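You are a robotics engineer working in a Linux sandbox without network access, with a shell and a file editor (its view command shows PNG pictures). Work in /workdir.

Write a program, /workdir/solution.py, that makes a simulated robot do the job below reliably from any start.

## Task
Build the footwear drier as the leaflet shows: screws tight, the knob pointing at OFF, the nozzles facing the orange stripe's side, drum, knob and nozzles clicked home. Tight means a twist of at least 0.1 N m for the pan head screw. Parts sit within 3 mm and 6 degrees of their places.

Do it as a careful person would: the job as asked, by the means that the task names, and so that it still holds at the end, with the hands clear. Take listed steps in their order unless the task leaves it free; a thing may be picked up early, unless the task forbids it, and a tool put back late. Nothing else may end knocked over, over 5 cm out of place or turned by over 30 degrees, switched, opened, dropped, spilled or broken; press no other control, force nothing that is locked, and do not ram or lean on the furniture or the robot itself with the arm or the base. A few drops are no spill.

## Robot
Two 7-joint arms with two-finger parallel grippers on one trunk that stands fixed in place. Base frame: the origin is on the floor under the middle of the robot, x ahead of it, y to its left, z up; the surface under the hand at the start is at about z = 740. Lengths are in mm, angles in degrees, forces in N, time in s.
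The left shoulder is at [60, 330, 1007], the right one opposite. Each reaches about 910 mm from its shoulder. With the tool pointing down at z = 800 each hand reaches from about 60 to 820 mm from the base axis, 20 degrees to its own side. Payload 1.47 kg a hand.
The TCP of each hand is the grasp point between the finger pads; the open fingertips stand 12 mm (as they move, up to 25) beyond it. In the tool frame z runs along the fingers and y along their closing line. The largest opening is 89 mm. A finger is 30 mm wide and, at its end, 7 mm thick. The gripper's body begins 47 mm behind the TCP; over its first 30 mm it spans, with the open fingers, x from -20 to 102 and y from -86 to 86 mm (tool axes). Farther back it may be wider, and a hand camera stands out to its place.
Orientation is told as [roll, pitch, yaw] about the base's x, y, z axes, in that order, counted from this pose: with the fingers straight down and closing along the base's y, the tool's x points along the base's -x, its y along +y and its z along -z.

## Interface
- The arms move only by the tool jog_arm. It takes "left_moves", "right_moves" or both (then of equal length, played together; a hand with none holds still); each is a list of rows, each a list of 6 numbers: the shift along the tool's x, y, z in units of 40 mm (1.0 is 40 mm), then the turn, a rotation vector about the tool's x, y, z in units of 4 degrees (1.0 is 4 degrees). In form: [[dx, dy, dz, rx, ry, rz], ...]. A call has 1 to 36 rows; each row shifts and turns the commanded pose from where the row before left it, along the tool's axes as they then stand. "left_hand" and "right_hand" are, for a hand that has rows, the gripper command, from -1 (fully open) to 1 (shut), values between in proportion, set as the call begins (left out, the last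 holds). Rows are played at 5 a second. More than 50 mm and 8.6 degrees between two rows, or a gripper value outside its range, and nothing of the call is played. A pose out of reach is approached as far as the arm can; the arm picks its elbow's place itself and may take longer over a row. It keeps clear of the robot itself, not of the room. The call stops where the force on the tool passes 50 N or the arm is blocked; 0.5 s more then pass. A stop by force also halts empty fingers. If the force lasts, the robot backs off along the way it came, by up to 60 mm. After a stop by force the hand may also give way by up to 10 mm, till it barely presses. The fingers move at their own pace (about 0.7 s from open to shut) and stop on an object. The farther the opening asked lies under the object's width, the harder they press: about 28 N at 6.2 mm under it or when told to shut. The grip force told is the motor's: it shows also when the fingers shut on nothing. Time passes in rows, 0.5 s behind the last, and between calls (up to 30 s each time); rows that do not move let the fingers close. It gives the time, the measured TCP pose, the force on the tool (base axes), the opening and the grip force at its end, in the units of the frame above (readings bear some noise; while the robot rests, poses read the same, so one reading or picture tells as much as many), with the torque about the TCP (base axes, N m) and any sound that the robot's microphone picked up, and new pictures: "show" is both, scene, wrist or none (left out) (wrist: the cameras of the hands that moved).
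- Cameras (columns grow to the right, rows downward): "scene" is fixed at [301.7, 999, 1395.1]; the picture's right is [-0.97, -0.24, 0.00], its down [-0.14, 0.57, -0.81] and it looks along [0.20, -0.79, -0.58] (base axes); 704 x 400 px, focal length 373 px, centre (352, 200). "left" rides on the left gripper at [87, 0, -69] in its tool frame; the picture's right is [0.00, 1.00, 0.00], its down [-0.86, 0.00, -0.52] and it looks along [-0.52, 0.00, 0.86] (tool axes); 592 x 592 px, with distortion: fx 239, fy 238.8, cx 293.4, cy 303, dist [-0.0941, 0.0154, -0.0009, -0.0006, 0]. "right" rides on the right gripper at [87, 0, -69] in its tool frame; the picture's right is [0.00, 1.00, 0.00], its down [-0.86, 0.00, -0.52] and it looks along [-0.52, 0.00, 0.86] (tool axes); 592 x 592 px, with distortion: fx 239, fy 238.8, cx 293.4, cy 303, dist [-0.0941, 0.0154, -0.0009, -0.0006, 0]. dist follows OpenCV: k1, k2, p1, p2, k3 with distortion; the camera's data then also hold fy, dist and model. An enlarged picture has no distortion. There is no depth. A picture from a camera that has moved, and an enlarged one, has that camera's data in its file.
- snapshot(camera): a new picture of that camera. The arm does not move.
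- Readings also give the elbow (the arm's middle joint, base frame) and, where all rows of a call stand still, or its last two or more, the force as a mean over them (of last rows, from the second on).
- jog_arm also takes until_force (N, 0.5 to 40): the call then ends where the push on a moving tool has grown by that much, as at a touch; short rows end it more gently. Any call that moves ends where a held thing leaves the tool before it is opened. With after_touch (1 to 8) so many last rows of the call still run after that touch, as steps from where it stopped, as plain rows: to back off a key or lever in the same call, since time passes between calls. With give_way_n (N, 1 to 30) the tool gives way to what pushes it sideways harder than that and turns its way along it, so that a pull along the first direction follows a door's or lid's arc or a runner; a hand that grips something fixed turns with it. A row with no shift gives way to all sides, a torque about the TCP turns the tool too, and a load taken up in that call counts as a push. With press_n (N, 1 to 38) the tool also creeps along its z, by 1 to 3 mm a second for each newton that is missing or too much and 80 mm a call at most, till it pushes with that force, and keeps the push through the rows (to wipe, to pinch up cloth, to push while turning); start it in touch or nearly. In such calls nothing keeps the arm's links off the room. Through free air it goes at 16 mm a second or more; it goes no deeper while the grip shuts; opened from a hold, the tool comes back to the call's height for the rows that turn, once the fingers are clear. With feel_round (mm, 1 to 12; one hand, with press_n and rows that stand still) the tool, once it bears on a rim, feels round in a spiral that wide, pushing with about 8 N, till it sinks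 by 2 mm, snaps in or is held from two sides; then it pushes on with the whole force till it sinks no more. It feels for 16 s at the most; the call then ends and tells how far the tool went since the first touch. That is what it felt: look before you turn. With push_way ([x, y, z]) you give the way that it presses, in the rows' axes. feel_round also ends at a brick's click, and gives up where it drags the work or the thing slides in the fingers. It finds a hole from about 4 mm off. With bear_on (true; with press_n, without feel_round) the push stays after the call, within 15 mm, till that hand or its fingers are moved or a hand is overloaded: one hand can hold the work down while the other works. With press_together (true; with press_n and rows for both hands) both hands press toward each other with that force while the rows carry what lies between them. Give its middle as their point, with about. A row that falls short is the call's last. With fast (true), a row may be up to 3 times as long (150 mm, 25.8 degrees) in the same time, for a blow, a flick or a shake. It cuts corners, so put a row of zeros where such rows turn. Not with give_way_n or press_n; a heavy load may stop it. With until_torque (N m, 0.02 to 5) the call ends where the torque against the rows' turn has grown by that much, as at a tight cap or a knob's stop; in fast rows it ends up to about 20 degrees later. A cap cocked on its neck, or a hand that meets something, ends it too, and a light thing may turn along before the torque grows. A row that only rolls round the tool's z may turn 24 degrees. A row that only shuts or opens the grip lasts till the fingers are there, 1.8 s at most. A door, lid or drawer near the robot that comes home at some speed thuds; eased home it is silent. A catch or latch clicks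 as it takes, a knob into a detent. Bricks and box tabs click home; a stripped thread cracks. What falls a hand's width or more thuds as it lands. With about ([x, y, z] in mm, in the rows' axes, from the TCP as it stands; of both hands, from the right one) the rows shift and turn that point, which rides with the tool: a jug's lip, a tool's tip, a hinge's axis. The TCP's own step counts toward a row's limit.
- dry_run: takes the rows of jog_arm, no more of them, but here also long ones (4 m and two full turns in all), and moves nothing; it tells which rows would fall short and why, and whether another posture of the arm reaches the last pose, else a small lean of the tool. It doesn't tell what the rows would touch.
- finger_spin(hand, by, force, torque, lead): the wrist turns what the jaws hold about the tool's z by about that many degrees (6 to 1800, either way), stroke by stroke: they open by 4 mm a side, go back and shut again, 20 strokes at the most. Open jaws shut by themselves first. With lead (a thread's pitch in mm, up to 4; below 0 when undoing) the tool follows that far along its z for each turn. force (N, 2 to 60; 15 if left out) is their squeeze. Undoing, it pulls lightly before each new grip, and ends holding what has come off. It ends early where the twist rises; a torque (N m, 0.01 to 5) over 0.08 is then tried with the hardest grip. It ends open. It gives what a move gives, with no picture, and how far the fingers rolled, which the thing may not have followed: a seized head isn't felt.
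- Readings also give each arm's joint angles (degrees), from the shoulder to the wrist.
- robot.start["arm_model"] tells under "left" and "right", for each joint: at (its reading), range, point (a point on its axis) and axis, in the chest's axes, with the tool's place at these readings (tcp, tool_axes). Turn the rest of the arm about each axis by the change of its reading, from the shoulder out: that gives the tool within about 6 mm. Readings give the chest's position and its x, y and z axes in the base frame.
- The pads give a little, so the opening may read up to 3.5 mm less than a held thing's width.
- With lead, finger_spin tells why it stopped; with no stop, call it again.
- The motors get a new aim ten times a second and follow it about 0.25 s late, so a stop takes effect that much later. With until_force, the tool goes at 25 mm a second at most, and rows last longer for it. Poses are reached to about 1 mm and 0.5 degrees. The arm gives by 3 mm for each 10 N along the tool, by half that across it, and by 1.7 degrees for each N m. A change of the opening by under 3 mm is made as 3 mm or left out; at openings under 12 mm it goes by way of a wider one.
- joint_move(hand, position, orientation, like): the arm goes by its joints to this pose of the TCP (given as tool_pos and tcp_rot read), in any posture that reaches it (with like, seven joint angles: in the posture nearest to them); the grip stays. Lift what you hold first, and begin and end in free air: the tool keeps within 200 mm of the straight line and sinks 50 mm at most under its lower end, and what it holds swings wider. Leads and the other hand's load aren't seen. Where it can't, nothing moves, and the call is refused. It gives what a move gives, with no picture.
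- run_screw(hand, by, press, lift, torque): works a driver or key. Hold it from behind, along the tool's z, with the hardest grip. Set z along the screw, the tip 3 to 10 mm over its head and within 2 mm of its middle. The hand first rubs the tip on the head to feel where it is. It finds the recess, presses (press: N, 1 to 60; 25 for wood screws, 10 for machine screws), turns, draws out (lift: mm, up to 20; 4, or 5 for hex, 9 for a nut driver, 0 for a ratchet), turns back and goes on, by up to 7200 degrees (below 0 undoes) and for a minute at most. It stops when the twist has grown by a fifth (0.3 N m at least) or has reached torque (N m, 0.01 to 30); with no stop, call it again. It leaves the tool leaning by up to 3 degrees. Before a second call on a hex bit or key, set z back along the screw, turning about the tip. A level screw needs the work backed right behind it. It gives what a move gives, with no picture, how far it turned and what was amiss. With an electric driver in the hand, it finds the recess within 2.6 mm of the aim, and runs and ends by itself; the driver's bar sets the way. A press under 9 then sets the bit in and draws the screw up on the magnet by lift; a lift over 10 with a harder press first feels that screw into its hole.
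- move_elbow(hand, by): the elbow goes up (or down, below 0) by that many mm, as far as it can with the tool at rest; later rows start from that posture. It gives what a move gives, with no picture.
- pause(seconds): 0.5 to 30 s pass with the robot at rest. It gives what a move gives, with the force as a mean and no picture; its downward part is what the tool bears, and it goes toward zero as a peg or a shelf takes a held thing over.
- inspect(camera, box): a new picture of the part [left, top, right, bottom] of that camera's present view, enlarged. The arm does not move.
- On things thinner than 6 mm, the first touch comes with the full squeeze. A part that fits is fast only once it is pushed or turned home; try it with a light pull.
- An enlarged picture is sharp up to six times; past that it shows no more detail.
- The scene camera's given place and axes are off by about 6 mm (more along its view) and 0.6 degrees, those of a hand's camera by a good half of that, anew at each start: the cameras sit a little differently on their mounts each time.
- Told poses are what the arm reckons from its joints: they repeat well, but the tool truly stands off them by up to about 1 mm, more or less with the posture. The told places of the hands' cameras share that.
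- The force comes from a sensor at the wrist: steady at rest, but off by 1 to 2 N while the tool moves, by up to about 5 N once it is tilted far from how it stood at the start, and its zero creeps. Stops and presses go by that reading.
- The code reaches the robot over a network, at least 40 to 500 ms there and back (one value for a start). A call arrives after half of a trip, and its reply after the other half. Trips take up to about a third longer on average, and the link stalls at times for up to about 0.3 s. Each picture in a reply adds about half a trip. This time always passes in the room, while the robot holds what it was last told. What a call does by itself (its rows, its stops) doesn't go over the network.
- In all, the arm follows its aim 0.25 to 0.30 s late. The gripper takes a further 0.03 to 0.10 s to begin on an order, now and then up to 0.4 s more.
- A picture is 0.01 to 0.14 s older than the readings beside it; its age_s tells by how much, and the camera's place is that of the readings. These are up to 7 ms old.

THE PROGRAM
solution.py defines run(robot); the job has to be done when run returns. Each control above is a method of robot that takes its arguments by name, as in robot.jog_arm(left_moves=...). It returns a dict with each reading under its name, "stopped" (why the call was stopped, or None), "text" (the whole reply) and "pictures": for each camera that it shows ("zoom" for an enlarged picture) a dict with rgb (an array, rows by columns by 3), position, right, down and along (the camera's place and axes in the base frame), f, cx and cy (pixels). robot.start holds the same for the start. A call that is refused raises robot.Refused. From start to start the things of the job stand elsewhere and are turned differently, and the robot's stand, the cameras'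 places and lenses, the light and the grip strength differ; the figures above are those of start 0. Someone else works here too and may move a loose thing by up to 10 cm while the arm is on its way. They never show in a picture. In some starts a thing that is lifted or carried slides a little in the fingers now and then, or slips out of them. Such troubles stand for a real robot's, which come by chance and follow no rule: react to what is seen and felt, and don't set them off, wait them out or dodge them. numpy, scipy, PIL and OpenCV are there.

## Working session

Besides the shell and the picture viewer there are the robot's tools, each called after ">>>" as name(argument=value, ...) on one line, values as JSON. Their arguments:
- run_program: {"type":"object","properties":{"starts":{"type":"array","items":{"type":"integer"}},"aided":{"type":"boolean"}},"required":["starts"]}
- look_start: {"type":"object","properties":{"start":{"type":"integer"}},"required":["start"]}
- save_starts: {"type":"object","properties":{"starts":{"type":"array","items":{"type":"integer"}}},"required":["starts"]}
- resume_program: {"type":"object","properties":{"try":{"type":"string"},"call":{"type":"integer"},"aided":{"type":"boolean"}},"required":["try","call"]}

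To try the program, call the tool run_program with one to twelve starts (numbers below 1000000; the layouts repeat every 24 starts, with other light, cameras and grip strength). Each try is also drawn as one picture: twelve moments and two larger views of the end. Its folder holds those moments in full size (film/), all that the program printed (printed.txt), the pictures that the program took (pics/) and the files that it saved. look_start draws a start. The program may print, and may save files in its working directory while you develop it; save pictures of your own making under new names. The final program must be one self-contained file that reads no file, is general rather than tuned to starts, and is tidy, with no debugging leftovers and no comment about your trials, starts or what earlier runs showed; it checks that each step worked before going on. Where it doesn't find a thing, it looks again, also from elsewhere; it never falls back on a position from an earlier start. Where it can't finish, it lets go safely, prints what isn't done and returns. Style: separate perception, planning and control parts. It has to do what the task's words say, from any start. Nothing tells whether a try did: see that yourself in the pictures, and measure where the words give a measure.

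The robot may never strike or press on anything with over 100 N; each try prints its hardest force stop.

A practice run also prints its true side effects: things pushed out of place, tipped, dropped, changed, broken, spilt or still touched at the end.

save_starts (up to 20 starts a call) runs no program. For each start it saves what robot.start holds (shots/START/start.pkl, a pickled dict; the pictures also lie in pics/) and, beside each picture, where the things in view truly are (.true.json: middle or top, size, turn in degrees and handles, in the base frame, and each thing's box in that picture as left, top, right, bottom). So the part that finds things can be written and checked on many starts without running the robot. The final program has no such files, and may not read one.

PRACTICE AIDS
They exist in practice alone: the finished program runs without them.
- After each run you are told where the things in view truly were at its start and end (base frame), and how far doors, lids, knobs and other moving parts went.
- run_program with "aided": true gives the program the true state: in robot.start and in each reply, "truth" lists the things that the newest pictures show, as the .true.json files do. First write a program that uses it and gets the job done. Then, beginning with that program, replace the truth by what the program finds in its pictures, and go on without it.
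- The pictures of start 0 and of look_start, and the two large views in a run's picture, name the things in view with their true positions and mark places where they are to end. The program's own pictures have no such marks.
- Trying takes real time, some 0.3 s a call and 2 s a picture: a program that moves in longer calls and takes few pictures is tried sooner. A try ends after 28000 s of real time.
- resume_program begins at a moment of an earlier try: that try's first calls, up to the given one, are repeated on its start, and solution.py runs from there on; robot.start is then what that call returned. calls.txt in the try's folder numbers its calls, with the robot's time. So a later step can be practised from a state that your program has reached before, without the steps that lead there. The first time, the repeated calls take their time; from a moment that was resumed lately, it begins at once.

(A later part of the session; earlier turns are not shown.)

```bash
cd /workdir; cat dev/src/40* dev/src/70*
```

```text
def upright(pose):
    """The pose set level on the table."""
    return shift(*pose[:2, 3], TABLE) @ turn(Z, heading(pose[:3, 0]))


def away_from(places):
    """The region that leaves out these places."""
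    return lambda points: np.all([norm((points - place)[:, :2], axis=1) > 15 for place in places], axis=0)


def dots_on_top(pod, views, others):
    """The scent pod's pose, turned end for end if a close view shows its ring of six dots at the other end."""
    verdicts = []
    for view, (height, side) in itertools.product(views, ((POD.height, 1), (0, -1))):
        rings = carry(pod.pose, lathe(*((radius, height) for radius in (7.5, 8.3, 9)), sides=48))
        sharpness = view.focal[0] / norm(view.eye - pod.heart) * side * unit(view.eye - rings[0]) @ pod.pose[:3, 2]
        if sharpness > 1.2 and view.sees(rings, others).mean() > 0.9:
            light = np.log(view.sample(view.rgb, rings).mean(1) + 8).reshape(3, -1)
            dotted = np.abs(np.fft.rfft(light)[:, 6]).max() / 48
            verdicts.append((sharpness, side * ((dotted > 0.12) * 1 - (dotted < 0.06))))
    return pod.pose @ about(POD.shape.centre, turn(X, 180 * (max(verdicts, default=(0, 0))[1] < 0)))


class World:
    """What is known of the table top and of the things on it."""

    SURE, LEAST = 0.62, 0.48                    # merits: beyond doubt from afar, and the least to be believed close by
    FAINT = 0.38                                # with less support than this, a base is no longer in its place

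    def __init__(self):
        self.things = [Thing(kind) for kind in INVENTORY]
        self.seats, self.edges = [], None

    def all_of(self, kind):
        return [thing for thing in self.things if thing.kind is kind]

    def one(self, kind):
        return self.all_of(kind)[0]

    def besides(self, *left_out):
        """The things that have been found, without the given ones and what rides on these."""
        return [thing for thing in self.things
                if thing.found and not any(thing.rides_on(other) for other in left_out)]

    def loose(self):
        """The parts that the robot may pick up."""
        return [thing for thing in self.besides()
                if thing.base is None and thing.kind.pinches and thing.kind not in (CASE, DRIVER)]

    def movable(self):
        """The things that stand free on the table, and are large enough to be missed from afar."""
        return [thing for thing in self.besides() if thing.base is None and thing.kind not in (CASE, EASEL, RACK, SCREW)]

    def strays(self):
        """The loose parts that lie in or on the case."""
        back = inv(self.one(CASE).pose)
        return [thing for thing in self.loose() if (np.abs(carry(back, thing.skin())[:, :2]) < (108, 83)).all(1).any()]

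    def missing(self):
        """The things that the job needs and whose places are not known."""
        return [thing for thing in self.things if not thing.found and thing.kind not in (EASEL, RACK)]

    def is_covered(self, thing):
        top = carry(thing.pose, thing.kind.height * Z)
        return any(other.hides(top + 400 * Z, top[None] - Z, 0)[0] for other in self.besides() if other is not thing)

    def lose(self, thing):
        """Notes that a thing has fallen, and is to be sought under where it was."""
        for rider in self.things:
            if rider.base is thing:
                self.lose(rider)
        thing.ride_on(None)
        thing.found = False
        thing.pose = shift(z=-Relief(self.besides(thing)).room(thing.skin()[None], Relief.CLOSE)[0][0]) @ thing.pose

    def inset(self, points):
        """How far points lie within the edge of the table."""
        return -(points[..., :2] @ self.edges[:, :2].T + self.edges[:, 2]).max(-1)

    def outline_table(self, views):
        self.edges = ConvexHull(table_outline(views)).equations

    def blank_room(self, view):
        """Marks what the view shows beyond the table."""
        points = box(np.arange(250, 1300, 10), np.arange(-700, 1150, 10), (TABLE,))
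        view.labels[covered(view, points[self.inset(points) > 0]) == 0] = COLOURS.index("beyond")

    def open_ground(self, points):
        """Which points lie over the table and not behind the leaflet."""
        open_ = self.inset(points) > 5
        if self.one(EASEL).found:
            local = carry(inv(self.one(EASEL).pose), points)
            open_ &= (local[:, 0] < 0) | (np.abs(local[:, 1]) > 215)
        return open_

    def search(self, thing, views, region=lambda points: True):
        return Search(thing.kind, views, self.besides(thing)).best(lambda points: self.open_ground(points) & region(points))

    def discover(self, views, kinds):
        """Takes in the missing things of these kinds that the views show beyond doubt. Screws are too small for that."""
        for thing in self.things:
            if not thing.found and thing.kind in kinds and thing.kind is not SCREW:
                pose, merit = self.search(thing, views)
                if merit > (self.SURE if thing.kind.pinches else self.LEAST):
                    thing.pose, thing.found = pose, True

    def locate(self, thing, views):
        """Fits a loose thing anew in close views, and searches round about if it is not where it was thought to be."""
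        if thing.kind is CASE and self.one(PLATE).base is thing:
            return self._locate_closed(thing, self.one(PLATE), views)
        pose, merit = self._sought(thing, views, self.besides(thing))
        confirmed = thing.found and thing.kind is not SCREW and max(gap(pose, thing.pose)) < 3
        thing.found = merit > (self.FAINT if confirmed else self.LEAST)
        if thing.found:
            self._settle(thing, pose, views)
        return merit

    def _settle(self, thing, pose, views):
        thing.pose = pose
        if thing.kind is POD:
            thing.pose = dots_on_top(thing, views, self.besides(thing))

    def _sought(self, thing, views, known):
        """The best pose for a thing and its merit. The searches grow wider for as long as that merit leaves doubt."""
        kind, former = thing.kind, thing.pose
        riders = [Body(other.shape, inv(former) @ other.pose) for other in self.besides()
                  if other is not thing and other.rides_on(thing)]
        search = Search(kind, views, known, riders)

        def within(radius):
            return lambda points: (norm((points - thing.heart)[:, :2], axis=1) < radius) & (self.inset(points) > 0)

        def best_of(poses):
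            return max((search.refine(guess, 2.0) for guess in poses), key=lambda result: result[1], default=(former, 0))

        seated = (seat.home @ shift(z=seat.loose) @ turn(Z, yaw) for seat in self.seats
                  if seat.kind is kind and seat.is_open for yaw in range(0, 360 if len(kind.spins) == 1 else 1, 15))
        searches = [(1 if kind.shape.radius < 25 else 0.7, lambda: search.best(within(15))),
                    (0.66, lambda: best_of(seated)), (0.62, lambda: search.best(within(150)))]
        if kind in (CASE, PLATE, JIG):
            searches.insert(0, (0.6, lambda: best_of(chase(kind.shape, search.labelled, former, kind is PLATE))))
        if kind not in (CASE, JIG):
            searches.append((0.62, lambda: FallenSearch(kind, views, known).best(within(150))))
        pose, merit = search.refine(former, 2.0)
        for enough, wider in searches:
            if merit < enough:
                other, better = wider()
                other = kind.turned_like(other, former)
                if better > merit + (0.02 if gap(other, pose)[0] < 15 and gap(other, pose)[1] < 30 else 0.06):
                    pose, merit = other, better
        return pose, merit

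    def _locate_closed(self, case, plate, views):
        """Finds the plate, and then whether the case has gone along with it or has stayed behind."""
        pose, merit = self._sought(plate, views, self.besides(case))
        if merit > self.LEAST:
            under = pose @ inv(plate.local)
            others = [*self.besides(case), Body(PLATE.shape, pose)]
            followed, stayed = (fit(Body(CASE.shape, upright(guess)), views, (2, 2, 0.5, 0.02, 0.02, 1), others)
                                for guess in (under, case.pose))
            if gap(followed[0], under)[0] < 6 and gap(followed[0], under)[1] < 3 and followed[1] > stayed[1] - 0.1:
                case.pose = followed[0]
            else:
                case.pose, plate.base, plate.pose = stayed[0], None, pose
        return merit

    def refit(self, thing, views):
        """Fits a thing anew, and first all that it stands on. Returns False if one of them is not in its place."""
        riders = [other for other in self.besides() if other.base is thing and other.kind not in LEANING]
        others = [other for other in self.besides() if other is not thing and other not in riders]
        if thing.base is None:
            thing.pose = upright(thing.pose)
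            pose, support = fit(thing, views, (2, 2, 0.5, 0.02, 0.02, 1), others, riders=riders, fewest=150)
        elif self.refit(thing.base, views):
            lean = 1.0 if thing.kind in LEANING else 0.02
            spin = 1.0 if len(thing.kind.spins) == 1 else 0.02
            pose, support = fit(thing, views, (0.4, 0.4, 0.3, lean, lean, spin), others, pivot=thing.pose[:3, 3],
                                riders=riders, fewest=40)
        else:
            return False
        if support > self.FAINT:
            thing.pose = pose
        return not 0 < support <= self.FAINT

    def refit_held(self, thing, views):
        """Fits a thing in the hand, where it may have slid down or swung. Returns whether it was seen."""
        hand, others = thing.base, self.besides(thing)
        line, skin = hand.pose[:3, 1], carry(thing.local, thing.shape.skin)
        pinched = skin[np.argsort(np.maximum(np.abs(skin[:, 0]) - 15, np.abs(skin[:, 2] - 6) - 19).clip(0)
                                  - 0.1 * np.abs(skin[:, 1]))[:10]]
        pivot = carry(hand.pose, pinched.mean(0) * (1, 0, 1))

        def fitted(motion, way, leeway):
            side = unit(np.cross(line, way))
            body = Body(thing.shape, motion @ thing.pose)
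            return fit(body, views, leeway, others, np.c_[side, line, np.cross(side, line)], pivot)

        pose, support = fitted(np.eye(4), thing.heart - views[0].eye, (1, 0.4, 0.2, 1, 1, 1))
        step = min(10, np.degrees(8 / thing.shape.radius))
        swings = [shift(z=-slide) @ about(pivot, turn(line, angle)) for slide in (0, 10) for angle in np.arange(-70, 71, step)]
        for enough, motions, leeway in ((1, [np.eye(4)], (1.5, 0.4, 5, 1, 6, 1)), (0.58, swings, (2.5, 0.4, 4, 1, step / 2, 1))):
            if support < enough:
                other, better = max((fitted(motion, -Z, leeway) for motion in motions), key=lambda result: result[1])
                if better > support + 0.06:
                    pose, support = other, better
        if support > self.LEAST:
            self._settle(thing, pose, views)
        return support > self.LEAST

    def measure(self, thing, views):
        """Fits a part that has been put in its seat, but may stand high or askew there. Returns whether it was seen."""
        if not self.refit(thing.base, views):
            return False
        spin = 3.0 if len(thing.kind.spins) == 1 else 0.02
        pose, support = fit(thing, views, (0.5, 0.5, 2.5, 1.5, 1.5, spin), self.besides(thing), pivot=thing.pose[:3, 3])
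        if support > self.LEAST:
            self._settle(thing, pose, views)
        return support > self.LEAST

    def notice_gone(self, view):
        """Gives up the things in whose places the view shows the bare table."""
        for thing in self.movable():
            skin = thing.skin()[:60]
            if view.frames(skin, 40).all() and norm(thing.heart - view.eye) < 450:
                thing.found = is_one_of(view.sample(view.labels, skin), ["table"]).mean() < 0.6

    def review(self, views):
        """Gives up the things that views of the whole table do not show in their places."""
        for thing in self.movable():
            pose, merit = Search(thing.kind, views, self.besides(thing)).refine(thing.pose, 2.0)
            thing.found = merit > self.LEAST and gap(pose, thing.pose)[0] < 6


# ======================================================================================================
# JOB
# ======================================================================================================

class Job:
    """The leaflet's steps. Each can be taken up again from wherever it was left."""

    TRIES = 8

    def __init__(self, robot):
        self.world = World()
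        self.hands = Hands(robot, self.world)
        case = self.world.one(CASE)
        motor = Seat(MOTOR, case, shift(0, 12, FLOOR), entry=7.5)
        drum = Seat(DRUM, motor, shift(z=23), entry=9, loose=1)
        heaters = [Seat(HEATER, case, shift(x, 0, FLOOR), entry=14) for x in (-58, 58)]
        air_filter = Seat(FILTER, case, shift(0, 60, FLOOR), entry=14.5)
        timer = Seat(TIMER, case, shift(0, -48, FLOOR), entry=9)
        plate = Seat(PLATE, case, shift(z=LEDGE), entry=7)
        screws = [Seat(SCREW, plate, shift(*at, -10), entry=16, loose=6, let_go=12) for at in SCREW_HOLES]
        pod = Seat(POD, plate, shift(0, 45, 6), entry=9)
        knob = Seat(KNOB, timer, shift(z=LEDGE + 7.7 - FLOOR), entry=13, loose=0.9)
        pipes = [Seat(LONG_PIPE if at[1] > 0 else SHORT_PIPE, plate, shift(*at, 6), entry=24) for at in SOCKETS]
        nozzles = [Seat(NOZZLE, pipe, shift(z=pipe.kind.height - 14), entry=14, loose=4.8) for pipe in reversed(pipes)]
        self.steps = [
            ("find the parts", self.take_stock, [None]),
            ("set the case within reach", self.bring_case_near, [None]),
            ("put the motor in its ring", self.install, [motor]),
            ("click the drum on the motor", self.snap_on, [drum]),
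            ("put the heaters in", self.install, heaters),
            ("put the filter and the timer in", self.install, [air_filter, timer]),
            ("check the inside", self.check_inside, [None]),
            ("put the plate on", self.install, [plate]),
            ("put the screws in their holes", self.install, screws),
            ("tighten the screws", self.tighten, screws),
            ("put the screwdriver back", self.install, [self.hands.holster]),
            ("put the scent pod in", self.install, [pod]),
            ("click the knob on, pointing at OFF", self.snap_on, [knob]),
            ("put the pipes in", self.install, pipes),
            ("click the nozzles on, facing the stripe", self.snap_on, nozzles),
            ("check the drier", self.check_last, [None])]
        self.inner_seats = [motor, drum, *heaters, air_filter, timer]
        self.outer_seats = [plate, *screws, pod, knob, *pipes, *nozzles]
        self.world.seats = [*self.inner_seats, *self.outer_seats, self.hands.holster]

    def run(self):
        """Goes through the steps. After trouble it looks what is amiss and starts over, passing what is still done."""
        troubles, at = collections.Counter(), None
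        while True:
            try:
                if troubles:
                    self.recover(thorough=troubles[at] in (3, 6))
                for text, step, seats in self.steps:
                    for seat in seats:
                        at = text, seat
                        self.do(step, seat)
                print("The footwear drier is built.")
                break
            except Trouble as trouble:
                troubles[at] += 1
                if troubles[at] >= self.TRIES:
                    print(f"Stopped, as {trouble}. Not done: {'; '.join(self.left_to_do(at[0]))}.")
                    break
        self.stand_clear()

    @staticmethod
    def do(step, seat):
        return step() if seat is None else step(seat)

    def left_to_do(self, failed):
        """The step that has failed, and those whose parts are not in place or not fast."""
        return [text for text, step, seats in self.steps if text == failed or step == self.check_last or any(
            seat is not None and not (seat.is_filled and (seat.thing.fast or step == self.install)) for seat in seats)]

    def recover(self, thorough):
        """Empties the hands and checks the work. After a bump, or if asked to, it checks the whole table."""
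        hands, world = self.hands, self.world
        thorough |= hands.back_off()
        for arm in hands.arms:
            hands.free(arm)
        if thorough and world.edges is not None:
            world.review(hands.later_survey())
        if world.one(CASE).found:
            hands.check(world.one(CASE), self.outer_seats if self.is_closed() else self.inner_seats)
        if hands.holster.is_filled and world.one(JIG).found and self.is_closed():
            hands.check(world.one(JIG), [hands.holster])

    def is_closed(self):
        """Whether the plate lies on the case, well or badly."""
        return self.world.one(PLATE).found and self.world.one(PLATE).heart[2] > TABLE + 30

    def check_inside(self):
        if not self.is_closed():
            self.check(self.world.one(CASE), self.inner_seats)

    def check_last(self):
        self.check(self.world.one(JIG), [self.hands.holster])
        self.check(self.world.one(CASE), self.outer_seats)
        for seat in self.outer_seats:
            if seat.kind in (KNOB, NOZZLE):
                self.hands.straighten(seat)

    def check(self, stand, seats):
        self.hands.check(stand, seats)
        for seat in seats:
            if not seat.is_filled:
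                raise Trouble(f"the {seat.kind.name} has left its seat")

    def stand_clear(self):
        self.hands.back_off()
        for arm in self.hands.arms:
            for action in (self.hands.free, self.hands.free, self.hands.park):
                with contextlib.suppress(Trouble):
                    action(arm)

    def take_stock(self):
        if self.world.edges is None:
            self.hands.track_down(self.hands.first_survey())
        self.hands.find_missing()

    def carry_out(self, move, seat=None):
        if isinstance(move, Stroke):
            self.hands.nudge(move)
        elif self.hands.grasp(move):
            move.thing.fast = False
            self.hands.deliver(move, seat)

    def bring_case_near(self):
        """Draws the case to where the left hand can stand upright over all of it, after clearing the way."""
        hands, arm = self.hands, self.hands.arms[0]
        for _ in range(0 if self.is_closed() else 14):
            hands.find_missing()
            path, blockers = case_place(self.world, arm.shoulder)
            if gap(path[0], path[-1])[0] < 1 and gap(path[0], path[-1])[1] < 1:
                return
            if blockers:
                keep_out = [Body(CASE.shape, pose) for pose in path]
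                move = next(filter(None, (hands.planner(thing).aside(keep_out) for thing in blockers)), None)
            else:
                move = plan_drag(self.world, arm, path, hands.shunned)
            if move is None:
                return
            if blockers:
                self.carry_out(move)
            elif hands.grasp(move):
                hands.drag(arm, path)

    def install(self, seat):
        """Brings a part to its seat, by way of the table and after clearing the way where that is needed."""
        hands, last = self.hands, None
        for arm in () if seat.is_filled else hands.arms:
            hands.free(arm)
        for _ in range(12):
            if seat.is_filled:
                return
            hands.find_missing()
            strays, parts = self.world.strays(), [thing for thing in self.world.all_of(seat.kind) if thing.base is None]
            parts.sort(key=lambda part: (part not in strays, part is not last, part.pose[2, 2] < 0.9,
                                         norm(part.heart - seat.home[:3, 3])))
            for part in parts:
                if seat.holds(part):
                    return seat.take(part)
            move = next(filter(None, self.moves_toward(seat, parts, strays)), None)
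            if move is None:
                for part in parts:
                    hands.examine(part)
                raise Trouble(f"no way is found to bring the {seat.kind.name} to its seat")
            last = move.thing if move.thing in parts else last
            self.carry_out(move, seat)
        raise Trouble(f"the {seat.kind.name} has not come to its seat")

    def moves_toward(self, seat, parts, strays):
        """Plans for the next move, the most wanted first. What lies astray on the drier goes before all else."""
        hands, world = self.hands, self.world
        for stray in strays:
            planner = hands.planner(stray)
            yield planner.toward(seat.target, seat.rise) if stray in parts else planner.aside()
        for stray in strays:
            yield plan_stroke(world, stray, hands.arms, hands.shunned)
        for part in parts:
            yield hands.planner(part).toward(seat.target, seat.rise)
        for part in parts:
            yield plan_clearing(world, part, hands.arms, hands.shunned, seat.target, seat.rise)
        for part in parts:
            yield plan_stroke(world, part, hands.arms, hands.shunned)

    def snap_on(self, seat):
        self.install(seat)
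        if not seat.thing.fast:
            self.hands.click(seat)
        if seat.kind in (KNOB, NOZZLE):
            self.hands.straighten(seat)

    def tighten(self, seat):
        """Takes the screwdriver from behind, anew if it has swung in the fingers, and drives the screw home."""
        hands, driver = self.hands, self.world.one(DRIVER)
        for _ in range(5):
            if seat.thing.fast:
                return
            if driver.base not in hands.arms or angle_between(driver.local[:3, 2], -Z) > 1.5:
                self.install(hands.holster)
            over_head = seat.home @ shift(z=seat.loose + SCREW.height + 6)
            move = hands.planner(driver, grips=Grips([pointing_down((0, 0, 180))], [32], [0])).direct(over_head, 20)
            if move is None:
                raise Trouble("the screwdriver cannot be brought over the screw")
            if driver.base is move.arm or hands.grasp(move):
                hands.drive(move, seat)
        raise Trouble("the screw does not get tight")


def run(robot):
    Job(robot).run()
```

```bash
cd /workdir; cat dev/src/25* dev/src/30*
```

```text
class Kind:
    """What is known of one sort of thing.

    colours   the colour labels that it mostly shows; also, those that it shows here and there
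    spins     the turns that leave it as it is
    downs     its directions that point down where it can be set on the table; odd_downs, where else it may rest
    pinches   where fingers can take it: (point between them, their closing line, width, cost)
    decks     the heights of its flat tops, on which other things may lie
    marks     points on or beside it that show other colours, and these colours
    """

    def __init__(self, name, shape, colours, spins=(np.eye(4),), downs=(-Z,), odd_downs=(), pinches=(), decks=(),
                 marks=None, also=""):
        self.name, self.shape, self.colours, self.also = name, shape, colours.split(), also.split()
        self.spins, self.pinches, self.decks, self.marks = np.array(spins), pinches, decks, marks
        self.heart, self.height = shape.skin.mean(0), shape.corners[:, 2].max()
        self.stands = [self._rests(down) for down in downs]
        self.rests = np.vstack(self.stands + [self._rests(down) for down in odd_downs])

    def _rests(self, down):
        """The poses in which it rests with that direction down and its heart over the origin, at every heading."""
        rest = swing(down, -Z)
        rest = shift(*-carry(rest, self.heart)[:2], -carry(rest, self.shape.corners)[:, 2].min()) @ rest
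        alike = sum(np.allclose(spin[:3, :3] @ down, down) for spin in self.spins)
        return np.array([turn(Z, yaw) @ rest for yaw in np.arange(0, 360 / alike - 1, 15)])

    def levelled(self, pose):
        """The pose turned about the heart till it is tilted like the nearest one in which the thing rests on level ground."""
        ups = (self.rests[:, None, 2:3, :3] @ self.spins[:, :3, :3]).reshape(-1, 3) @ pose[:3, :3].T
        return about(carry(pose, self.heart), swing(ups[ups[:, 2].argmax()], Z)) @ pose

    def is_at_rest(self, pose, degrees=8):
        return gap(pose, self.levelled(pose))[1] < degrees

    def turned_like(self, pose, other):
        """Of the poses that look the same as the given one, the one that is turned most like the other."""
        poses = pose @ self.spins
        pose = poses[np.argmax((poses[:, :3, :3] * other[:3, :3]).sum((1, 2)))]
        return pose @ turn(Z, twist_of(inv(pose) @ other)[5]) if len(self.spins) >= len(ROUND) else pose


def spins_of(count):
    return [turn(Z, 360 * k / count) for k in range(count)]


def across(width, *heights, line=Y, cost=0.0):
    return [((0, 0, height), line, width, cost) for height in heights]


def pipe_kind(name, length, colours):
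    spins = [spin @ about((0, 0, length / 2), turn(X, flip)) for flip in (0, 180) for spin in ROUND]
    return Kind(name, pipe_shape(length), colours, spins, odd_downs=[X], also="dark",
                pinches=across(26, length - 20) + across(26, length - 8, length - 45, cost=0.4))


ROUND = spins_of(24)
CASE = Kind("case", case_shape(), "dark grey", decks=[FLOOR], also="pale", pinches=[
    *(((x, y, 48), Y, 4, 0) for x in (-60, 0, 60) for y in (-83, 83)),
    *(((x, y, 48), X, 4, 0) for x in (-108, 108) for y in (-40, 40))])
PLATE = Kind("plate", plate_shape(), "pale grey", decks=[6], also="dark red",
             pinches=[((0, 45, 11), Y, 38, 0)] + [((x, y, 20), unit((x, y, 0)), 37, 3.0) for x, y in SOCKETS])
MOTOR = Kind("motor", Shape([peg(18, 0, 21, bevel=1), peg(2, 21, 31)], spacing=1.5), "pale grey dark shade", ROUND, (-Z, X),
             pinches=across(36, 15))
DRUM = Kind("drum", drum_shape(), "yellow", ROUND, (-Z, X, Z), pinches=across(52, 9))
HEATER = Kind("heater", heater_shape(), "red grey dark pale shade", spins_of(2), (-Z, X, Y),
              pinches=across(50, 28) + across(22, 28, line=X, cost=0.3), marks=(box((-7, 7), (-22, 22), (5, 20, 35)), "red"))
FILTER = Kind("filter", Shape([block(70, 8, 0, 41, bevel=1)], spacing=1.5), "green pale grey", spins_of(2), (-Z, Y),
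              pinches=across(70, 29, line=X) + across(8, 31, cost=0.3), marks=(box((-33, 0, 33), (0,), (3, 20, 39)), "green"))
TIMER = Kind("timer", Shape([block(40, 40, 0, 33.5, bevel=0.8), peg(3, 33.5, 63)], spacing=1.5), "blue", spins_of(4),
             (-Z, X), pinches=across(40, 23))
POD = Kind("pod", Shape([peg(15, 0, 24, bevel=2)], spacing=1.5), "purple", ROUND, (-Z, X), [Z],
           across(30, 17) + across(30, 7, cost=0.5))
KNOB = Kind("knob", knob_shape(), "dark grey", downs=(-Z, X, -X), odd_downs=(Z, Y, -Y),
            pinches=[((0, 0, 8), bearing(angle), 31.8, 0) for angle in range(0, 180, 15)],
            marks=(box((0,), (3, 5, 7, 9, 11), (17,)), "pale grey"))
SCREW_DOWN = unit((1, 0, -0.19))                # a screw lies on the rims of its head and of its tip
SCREW = Kind("screw", screw_shape(), "grey dark pale shade", ROUND, [SCREW_DOWN], (-Z, Z), across(11, 18) + [
    ((-0.8, 0, 11), turn(SCREW_DOWN, skew)[:3, 1], width, 3.0)
    for skew, width in ((30, 16), (60, 20), (90, 20), (120, 20), (150, 16))])
PIPES = LONG_PIPE, SHORT_PIPE = pipe_kind("long pipe", 160, "dark"), pipe_kind("short pipe", 100, "pale grey")
NOZZLE = Kind("nozzle", nozzle_shape(), "orange wood", downs=(-Z, bearing(-4.6), bearing(184.6)),
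              odd_downs=((0, 0.05, 1), Y, (0, -0.73, -0.68), (0, -0.98, 0.19)),
              pinches=across(33, 16, 26, line=X) + [((0, -10, 21.5), Y, 53, 0.5), ((0, 0, 7), Y, 33, 1.5),
                                                    ((0, -24, 32.7), X, 26.5, 1.5), ((0, 0, 23), Z, 46, 2.0)])
DRIVER = Kind("screwdriver", driver_shape(), "yellow dark", ROUND, [X], [-Z], across(32, 180))
JIG = Kind("jig", jig_shape(), "wood orange", decks=[11.5, 19.7], also="pale red yellow")
RACK = Kind("rack", Shape([block(250, 60, 0, 10)] + [peg(9, 10, 32, (x, 0), 2) for x in (-96, -32, 32, 96)]),
            "wood orange", spins_of(2), decks=[10])
EASEL = Kind("leaflet", easel_shape(), "pale grey", also="dark table blue purple red green yellow wood orange", marks=(np.vstack([
    box((-10, -30), np.linspace(-200, 200, 9), (0,)), box((0, 10, 20), (-240, -224, 224, 240), (0,))]), "table shade"))
EASEL.rests = np.array([turn(Z, yaw) @ EASEL.rests[0] for yaw in range(-40, 41, 8)])      # it faces the robot

LEANING = (*PIPES, DRIVER)                      # these have play in their seats
INVENTORY = [EASEL, CASE, PLATE, RACK, JIG, DRIVER, *[LONG_PIPE] * 2, *[SHORT_PIPE] * 2, *[NOZZLE] * 4, *[HEATER] * 2,
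             FILTER, TIMER, DRUM, POD, MOTOR, KNOB, *[SCREW] * 2]


class Thing(Body):
    """A thing of the job. One that is built in, or held, rides on its base."""

    def __init__(self, kind):
        self.kind, self.shape = kind, kind.shape
        self.base, self.local, self.found = None, None, False
        self.fast = False                       # whether it has been clicked or screwed home

    @property
    def pose(self):
        return self.local if self.base is None else self.base.pose @ self.local

    @pose.setter
    def pose(self, pose):
        self.local = pose if self.base is None else inv(self.base.pose) @ pose

    @property
    def heart(self):
        return carry(self.pose, self.kind.heart)

    def ride_on(self, base):
        pose = self.pose
        self.base = base
        self.pose = pose

    def corners(self):
        return carry(self.pose, self.shape.corners)

    def rides_on(self, other):
        return self is other or (isinstance(self.base, Thing) and self.base.rides_on(other))
# ======================================================================================================
# PERCEPTION
# ======================================================================================================

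class View:
    """A picture with its camera's pose, and the bodies (the hand) that screen parts of it."""

    def __init__(self, picture, pose, screens=()):
        self.rgb = np.ascontiguousarray(picture["rgb"], np.uint8)
        self.pose, self.screens = pose, list(screens)
        self.focal = float(picture["f"]), float(picture.get("fy", picture["f"]))
        self.middle = float(picture["cx"]), float(picture["cy"])
        self.lens = [float(term) for term in picture.get("dist", ())]
        self.size = self.rgb.shape[1::-1]
        self.labels = None

    @property
    def eye(self):
        return self.pose[:3, 3]

    def depth(self, points):
        return (points - self.eye) @ self.pose[:3, 2]

    def _image_of(self, points, precision):
        """Columns, rows and depths of points."""
        back = inv(self.pose).astype(precision)
        x, y, depth = back[:3, :3] @ points.reshape(-1, 3).astype(precision, copy=False).T + back[:3, 3:]
        scale = 1 / np.maximum(depth, 1e-3)
        x, y = np.clip(x * scale, -4, 4), np.clip(y * scale, -4, 4)
        if any(self.lens):
            k1, k2, p1, p2, k3 = self.lens
            r2 = x * x + y * y
            radial = 1 + r2 * (k1 + r2 * (k2 + r2 * k3)) + 2 * p2 * x + 2 * p1 * y
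            x, y = x * radial + p2 * r2, y * radial + p1 * r2
        return x * self.focal[0] + self.middle[0], y * self.focal[1] + self.middle[1], depth

    def _within(self, columns, rows, depths, border):
        return ((columns > border) & (columns < self.size[0] - 1 - border) & (depths > 20)
                & (rows > border) & (rows < self.size[1] - 1 - border))

    def project(self, points):
        return np.stack(self._image_of(points, float)[:2], -1).reshape(points.shape[:-1] + (2,))

    def frames(self, points, border=3):
        return self._within(*self._image_of(points, np.float32), border).reshape(points.shape[:-1])

    def _values(self, image, columns, rows, depths):
        inside = self._within(columns, rows, depths, 0)
        index = ((rows + 0.5).astype(np.int32) * self.size[0] + (columns + 0.5).astype(np.int32)) * inside
        values = image.reshape((-1,) + image.shape[2:])[index]
        values[~inside] = 0
        return values

    def sample(self, image, points):
        """The image's values where the points show; zero outside the picture."""
        return self._values(image, *self._image_of(points, np.float32)).reshape(points.shape[:-1] + image.shape[2:])

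    def sample_along(self, field, points, ends):
        """The same for a complex image, each value turned back by twice the angle of the line from its point to its end."""
        start, end = self._image_of(points, np.float32), self._image_of(ends, np.float32)
        across, down = end[0] - start[0], end[1] - start[1]
        values = self._values(field, *start) * (across - 1j * down) ** 2 / (across * across + down * down + 1e-6)
        return values.reshape(points.shape[:-1])

    def sees(self, points, bodies=()):
        """Which points lie in the picture and are hidden neither by the bodies nor by the hands."""
        seen = self.frames(points)
        for body in (*self.screens, *bodies):
            if seen.any():
                seen[seen] = ~body.hides(self.eye, points[seen])
        return seen


class EdgeProbe:
    """The picture's contrast across each visible edge point of a body, within reach (mm) of that point."""

    SAMPLES = 20
    MOST_POINTS = 900

    def __init__(self, body, view, others, reach):
        points, directions = body.shape.outline(carry(inv(body.pose), view.eye))
        seen = np.flatnonzero(view.frames(carry(body.pose, points)))
        seen = seen[::1 + len(seen) // (2 * self.MOST_POINTS)]
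        seen = seen[view.sees(carry(body.pose, points[seen]), [body, *others])]
        world, ways = carry(body.pose, points[seen]), directions[seen] @ body.pose[:3, :3].T
        scale = view.focal[0] / np.maximum(view.depth(world), 1)
        along = view.project(world + 0.1 * ways) - view.project(world)
        usable = norm(along, axis=1) > 0.03 * scale
        self.view, self.points, self.scale = view, points[seen][usable], scale[usable]
        self.pixels, along = view.project(world[usable]), unit(along[usable])
        self.across = along[:, ::-1] * (1, -1)
        self.step = np.maximum(0.7, reach * self.scale / self.SAMPLES)
        self.contrast = self._contrast(along) if len(self.points) else np.zeros((0, 2 * self.SAMPLES + 1))
        c = self.contrast
        self.peaks = np.zeros_like(c)
        self.peaks[:, 1:-1] = ((c[:, 1:-1] > c[:, :-2]) & (c[:, 1:-1] >= c[:, 2:])) * c[:, 1:-1] ** 2 / (
            c[:, 1:-1] ** 2 + 6.0 ** 2)
        ticks = np.arange(-self.SAMPLES, self.SAMPLES + 1.0) + np.zeros_like(c)
        ticks[:, 1:-1] += np.clip((c[:, :-2] - c[:, 2:]) / np.minimum(
            2 * (c[:, :-2] - 2 * c[:, 1:-1] + c[:, 2:]), -1e-6), -0.5, 0.5)
        self.places = ticks * (self.step / self.scale)[:, None]

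    def _contrast(self, along):
        ticks = np.arange(-self.SAMPLES - 1, self.SAMPLES + 2)
        line = self.pixels[:, None] + (self.step[:, None] * ticks)[..., None] * self.across[:, None]
        low, high = np.maximum(line.min((0, 1)) - 5, 0).astype(int), (line.max((0, 1)) + 6).astype(int)
        image = self.view.rgb[low[1]:high[1], low[0]:high[0]].astype(np.float32)
        image = cv2.GaussianBlur(image, (0, 0), max(0.6, 0.5 * np.median(self.step)))
        colours = 0
        for side in (-1.5, 0, 1.5):
            at = (line + side * along[:, None] - low).astype(np.float32)
            colours = colours + cv2.remap(image, at[..., 0], at[..., 1], cv2.INTER_LINEAR,
                                          borderMode=cv2.BORDER_REPLICATE) / 3
        return norm(colours[:, 2:] - colours[:, :-2], axis=2) / np.sqrt(np.maximum(self.step, 1))[:, None]

    def offsets(self, pose):
        """How far (mm) each point has moved across its edge when the body stands at this pose."""
        moved = self.view.project(carry(pose, self.points)) - self.pixels
        return (moved * self.across).sum(1) / self.scale

    def slopes(self, pose, pivot):
        """The change of the offsets with a twist of the body about the pivot."""
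        world = carry(pose, self.points)
        here = self.view.project(world)
        slope = np.stack([((self.view.project(world + 0.1 * axis) - here) * self.across).sum(1)
                          for axis in np.eye(3)], 1) * 10 / self.scale[:, None]
        return np.c_[slope, np.radians(np.cross(world - pivot, slope))]

    def match(self, pose, width):
        """For each point the distance to the likeliest edge, and the trust in that edge."""
        misses = self.places - self.offsets(pose)[:, None]
        width = np.maximum(width, 0.9 / self.scale)[:, None]
        trust = self.peaks * np.exp(-0.5 * (misses / width) ** 2)
        best = np.arange(len(trust)), trust.argmax(1)
        return misses[best], trust[best]

    def scores(self, offsets, width):
        """For rows of offsets: how well the moved points lie on edges, summed over the points."""
        spread = np.maximum(width * self.scale / self.step, 1.0)[:, None]
        near = self.peaks.copy()
        for ticks in range(1, 7):
            fade = np.exp(-0.5 * (ticks / spread) ** 2)
            near[:, ticks:] = np.maximum(near[:, ticks:], self.peaks[:, :-ticks] * fade)
            near[:, :-ticks] = np.maximum(near[:, :-ticks], self.peaks[:, ticks:] * fade)
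        ticks = np.clip(np.rint(offsets * self.scale / self.step) + self.SAMPLES, 0, 2 * self.SAMPLES).astype(int)
        return near[np.arange(len(near)), ticks].sum(1)


GUESSES = np.vstack([np.zeros(6), np.random.default_rng(0).normal(size=(1500, 6))])


def probe_all(body, riders, pose, views, others, reach):
    """Probes of a body at a new pose, and of the riders that go along with it; their points count in its frame."""
    parts, probes = [Body(part.shape, pose @ inv(body.pose) @ part.pose) for part in (body, *riders)], []
    for part, view in itertools.product(parts, views):
        probe = EdgeProbe(part, view, [other for other in (*parts, *others) if other is not part], reach)
        if len(probe.points):
            probe.points = carry(inv(pose) @ part.pose, probe.points)
            probes.append(probe)
    return probes


def fit(body, views, leeway, others=(), axes=np.eye(3), pivot=None, blur=0.3, riders=(), fewest=12):
    """Moves the body so that its edges, and those of its riders, lie on the edges in the pictures.

    The leeway tells how far it may be off in shift and turn, along the given axes through the pivot; the blur,
    how truly the shape is drawn (mm). Returns the new pose and its support: the share of the edge points that
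    the pictures bear out, or zero if too few are in view.
    """
    pivot = body.centre if pivot is None else pivot
    leeway = np.asarray(leeway, float)
    basis = np.kron(np.eye(2), axes) * leeway
    stray = max(*leeway[:3], np.radians(leeway[3:].max()) * body.shape.radius)
    state, pose = np.zeros(6), body.pose
    for reach, widths in ((max(2.5 * stray, 2.0), np.geomspace(max(stray / 3, 0.6), 0.6, 3)), (2.0, (0.5, 0.4, 0.3))):
        probes = probe_all(body, riders, pose, views, others, reach)
        count = sum(len(probe.points) for probe in probes)
        if count < fewest:
            return body.pose, 0.0
        slopes = [probe.slopes(pose, pivot + basis[:3] @ state) @ basis for probe in probes]
        if pose is body.pose:
            scores = sum(probe.scores(GUESSES @ slope.T, widths[0]) for probe, slope in zip(probes, slopes))
            state = GUESSES[np.argmax(scores / count - 0.004 * (GUESSES ** 2).sum(1))].copy()
        slopes = np.vstack(slopes)
        for width in np.repeat(widths, 3):
            pose = about(pivot, pose_of(basis @ state)) @ body.pose
            misses, trust = np.hstack([probe.match(pose, width) for probe in probes])
            weighted = slopes.T * trust * min(1.0, 25 / count) / blur ** 2
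            state += np.linalg.solve(weighted @ slopes + np.eye(6), weighted @ misses - state)
        pose = about(pivot, pose_of(basis @ state)) @ body.pose
    return pose, float(np.hstack([probe.match(pose, body.shape.tolerance)[1] for probe in probes]).mean())


def fit_mount(views, mount, opening):
    """Corrects a camera's place on the hand, and its views, by where they show the wide open fingers."""
    in_hand = [copy.copy(view) for view in views]
    for view in in_hand:
        view.pose, view.screens = mount, []
    fingers = fit(Body(finger_outline(opening), np.eye(4)), in_hand, (4, 4, 4, 0.01, 0.01, 0.01), blur=0.15)[0]
    for view in views:
        view.pose = view.pose @ inv(mount) @ inv(fingers) @ mount
    return inv(fingers) @ mount


def fit_tilt(bodies, views, pivot):
    """The turn of a camera, about a point in its own frame, that makes its views of standing bodies agree."""
    leeway = np.r_[np.tile((6, 6, 1.0, 1e-3, 1e-3, 2), len(bodies)), 0.4, 0.4, 0.4]
    state, cameras = np.zeros(len(leeway)), [view.pose for view in views]
    poses = [body.pose for body in bodies]
    for reach, widths in ((6.0, (2.5, 1.5, 1.0)), (3.0, (1.0, 0.7, 0.5))):
        probes = [(index, EdgeProbe(Body(body.shape, poses[index]), view, (), reach))
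                  for index, body in enumerate(bodies) for view in views]
        slopes = np.vstack([np.c_[np.kron(np.eye(len(bodies))[index], probe.slopes(poses[index], bodies[index].centre)),
                                  -probe.slopes(poses[index], carry(probe.view.pose, pivot))[:, 3:]
                                  @ probe.view.pose[:3, :3]] for index, probe in probes]) * leeway
        for width in np.repeat(widths, 3):
            misses, trust = np.hstack([probe.match(poses[index], width) for index, probe in probes])
            weighted = slopes.T * trust * 200 / max(len(trust), 200) / 0.4 ** 2
            state += np.linalg.solve(weighted @ slopes + np.eye(len(state)), weighted @ misses - state)
            twists = (state * leeway)[:-3].reshape(-1, 6)
            poses = [about(body.centre, pose_of(twist)) @ body.pose for body, twist in zip(bodies, twists)]
            tilt = about(pivot, pose_of(np.r_[0, 0, 0, (state * leeway)[-3:]]))
            for view, camera in zip(views, cameras):
                view.pose = camera @ tilt
    return tilt
```

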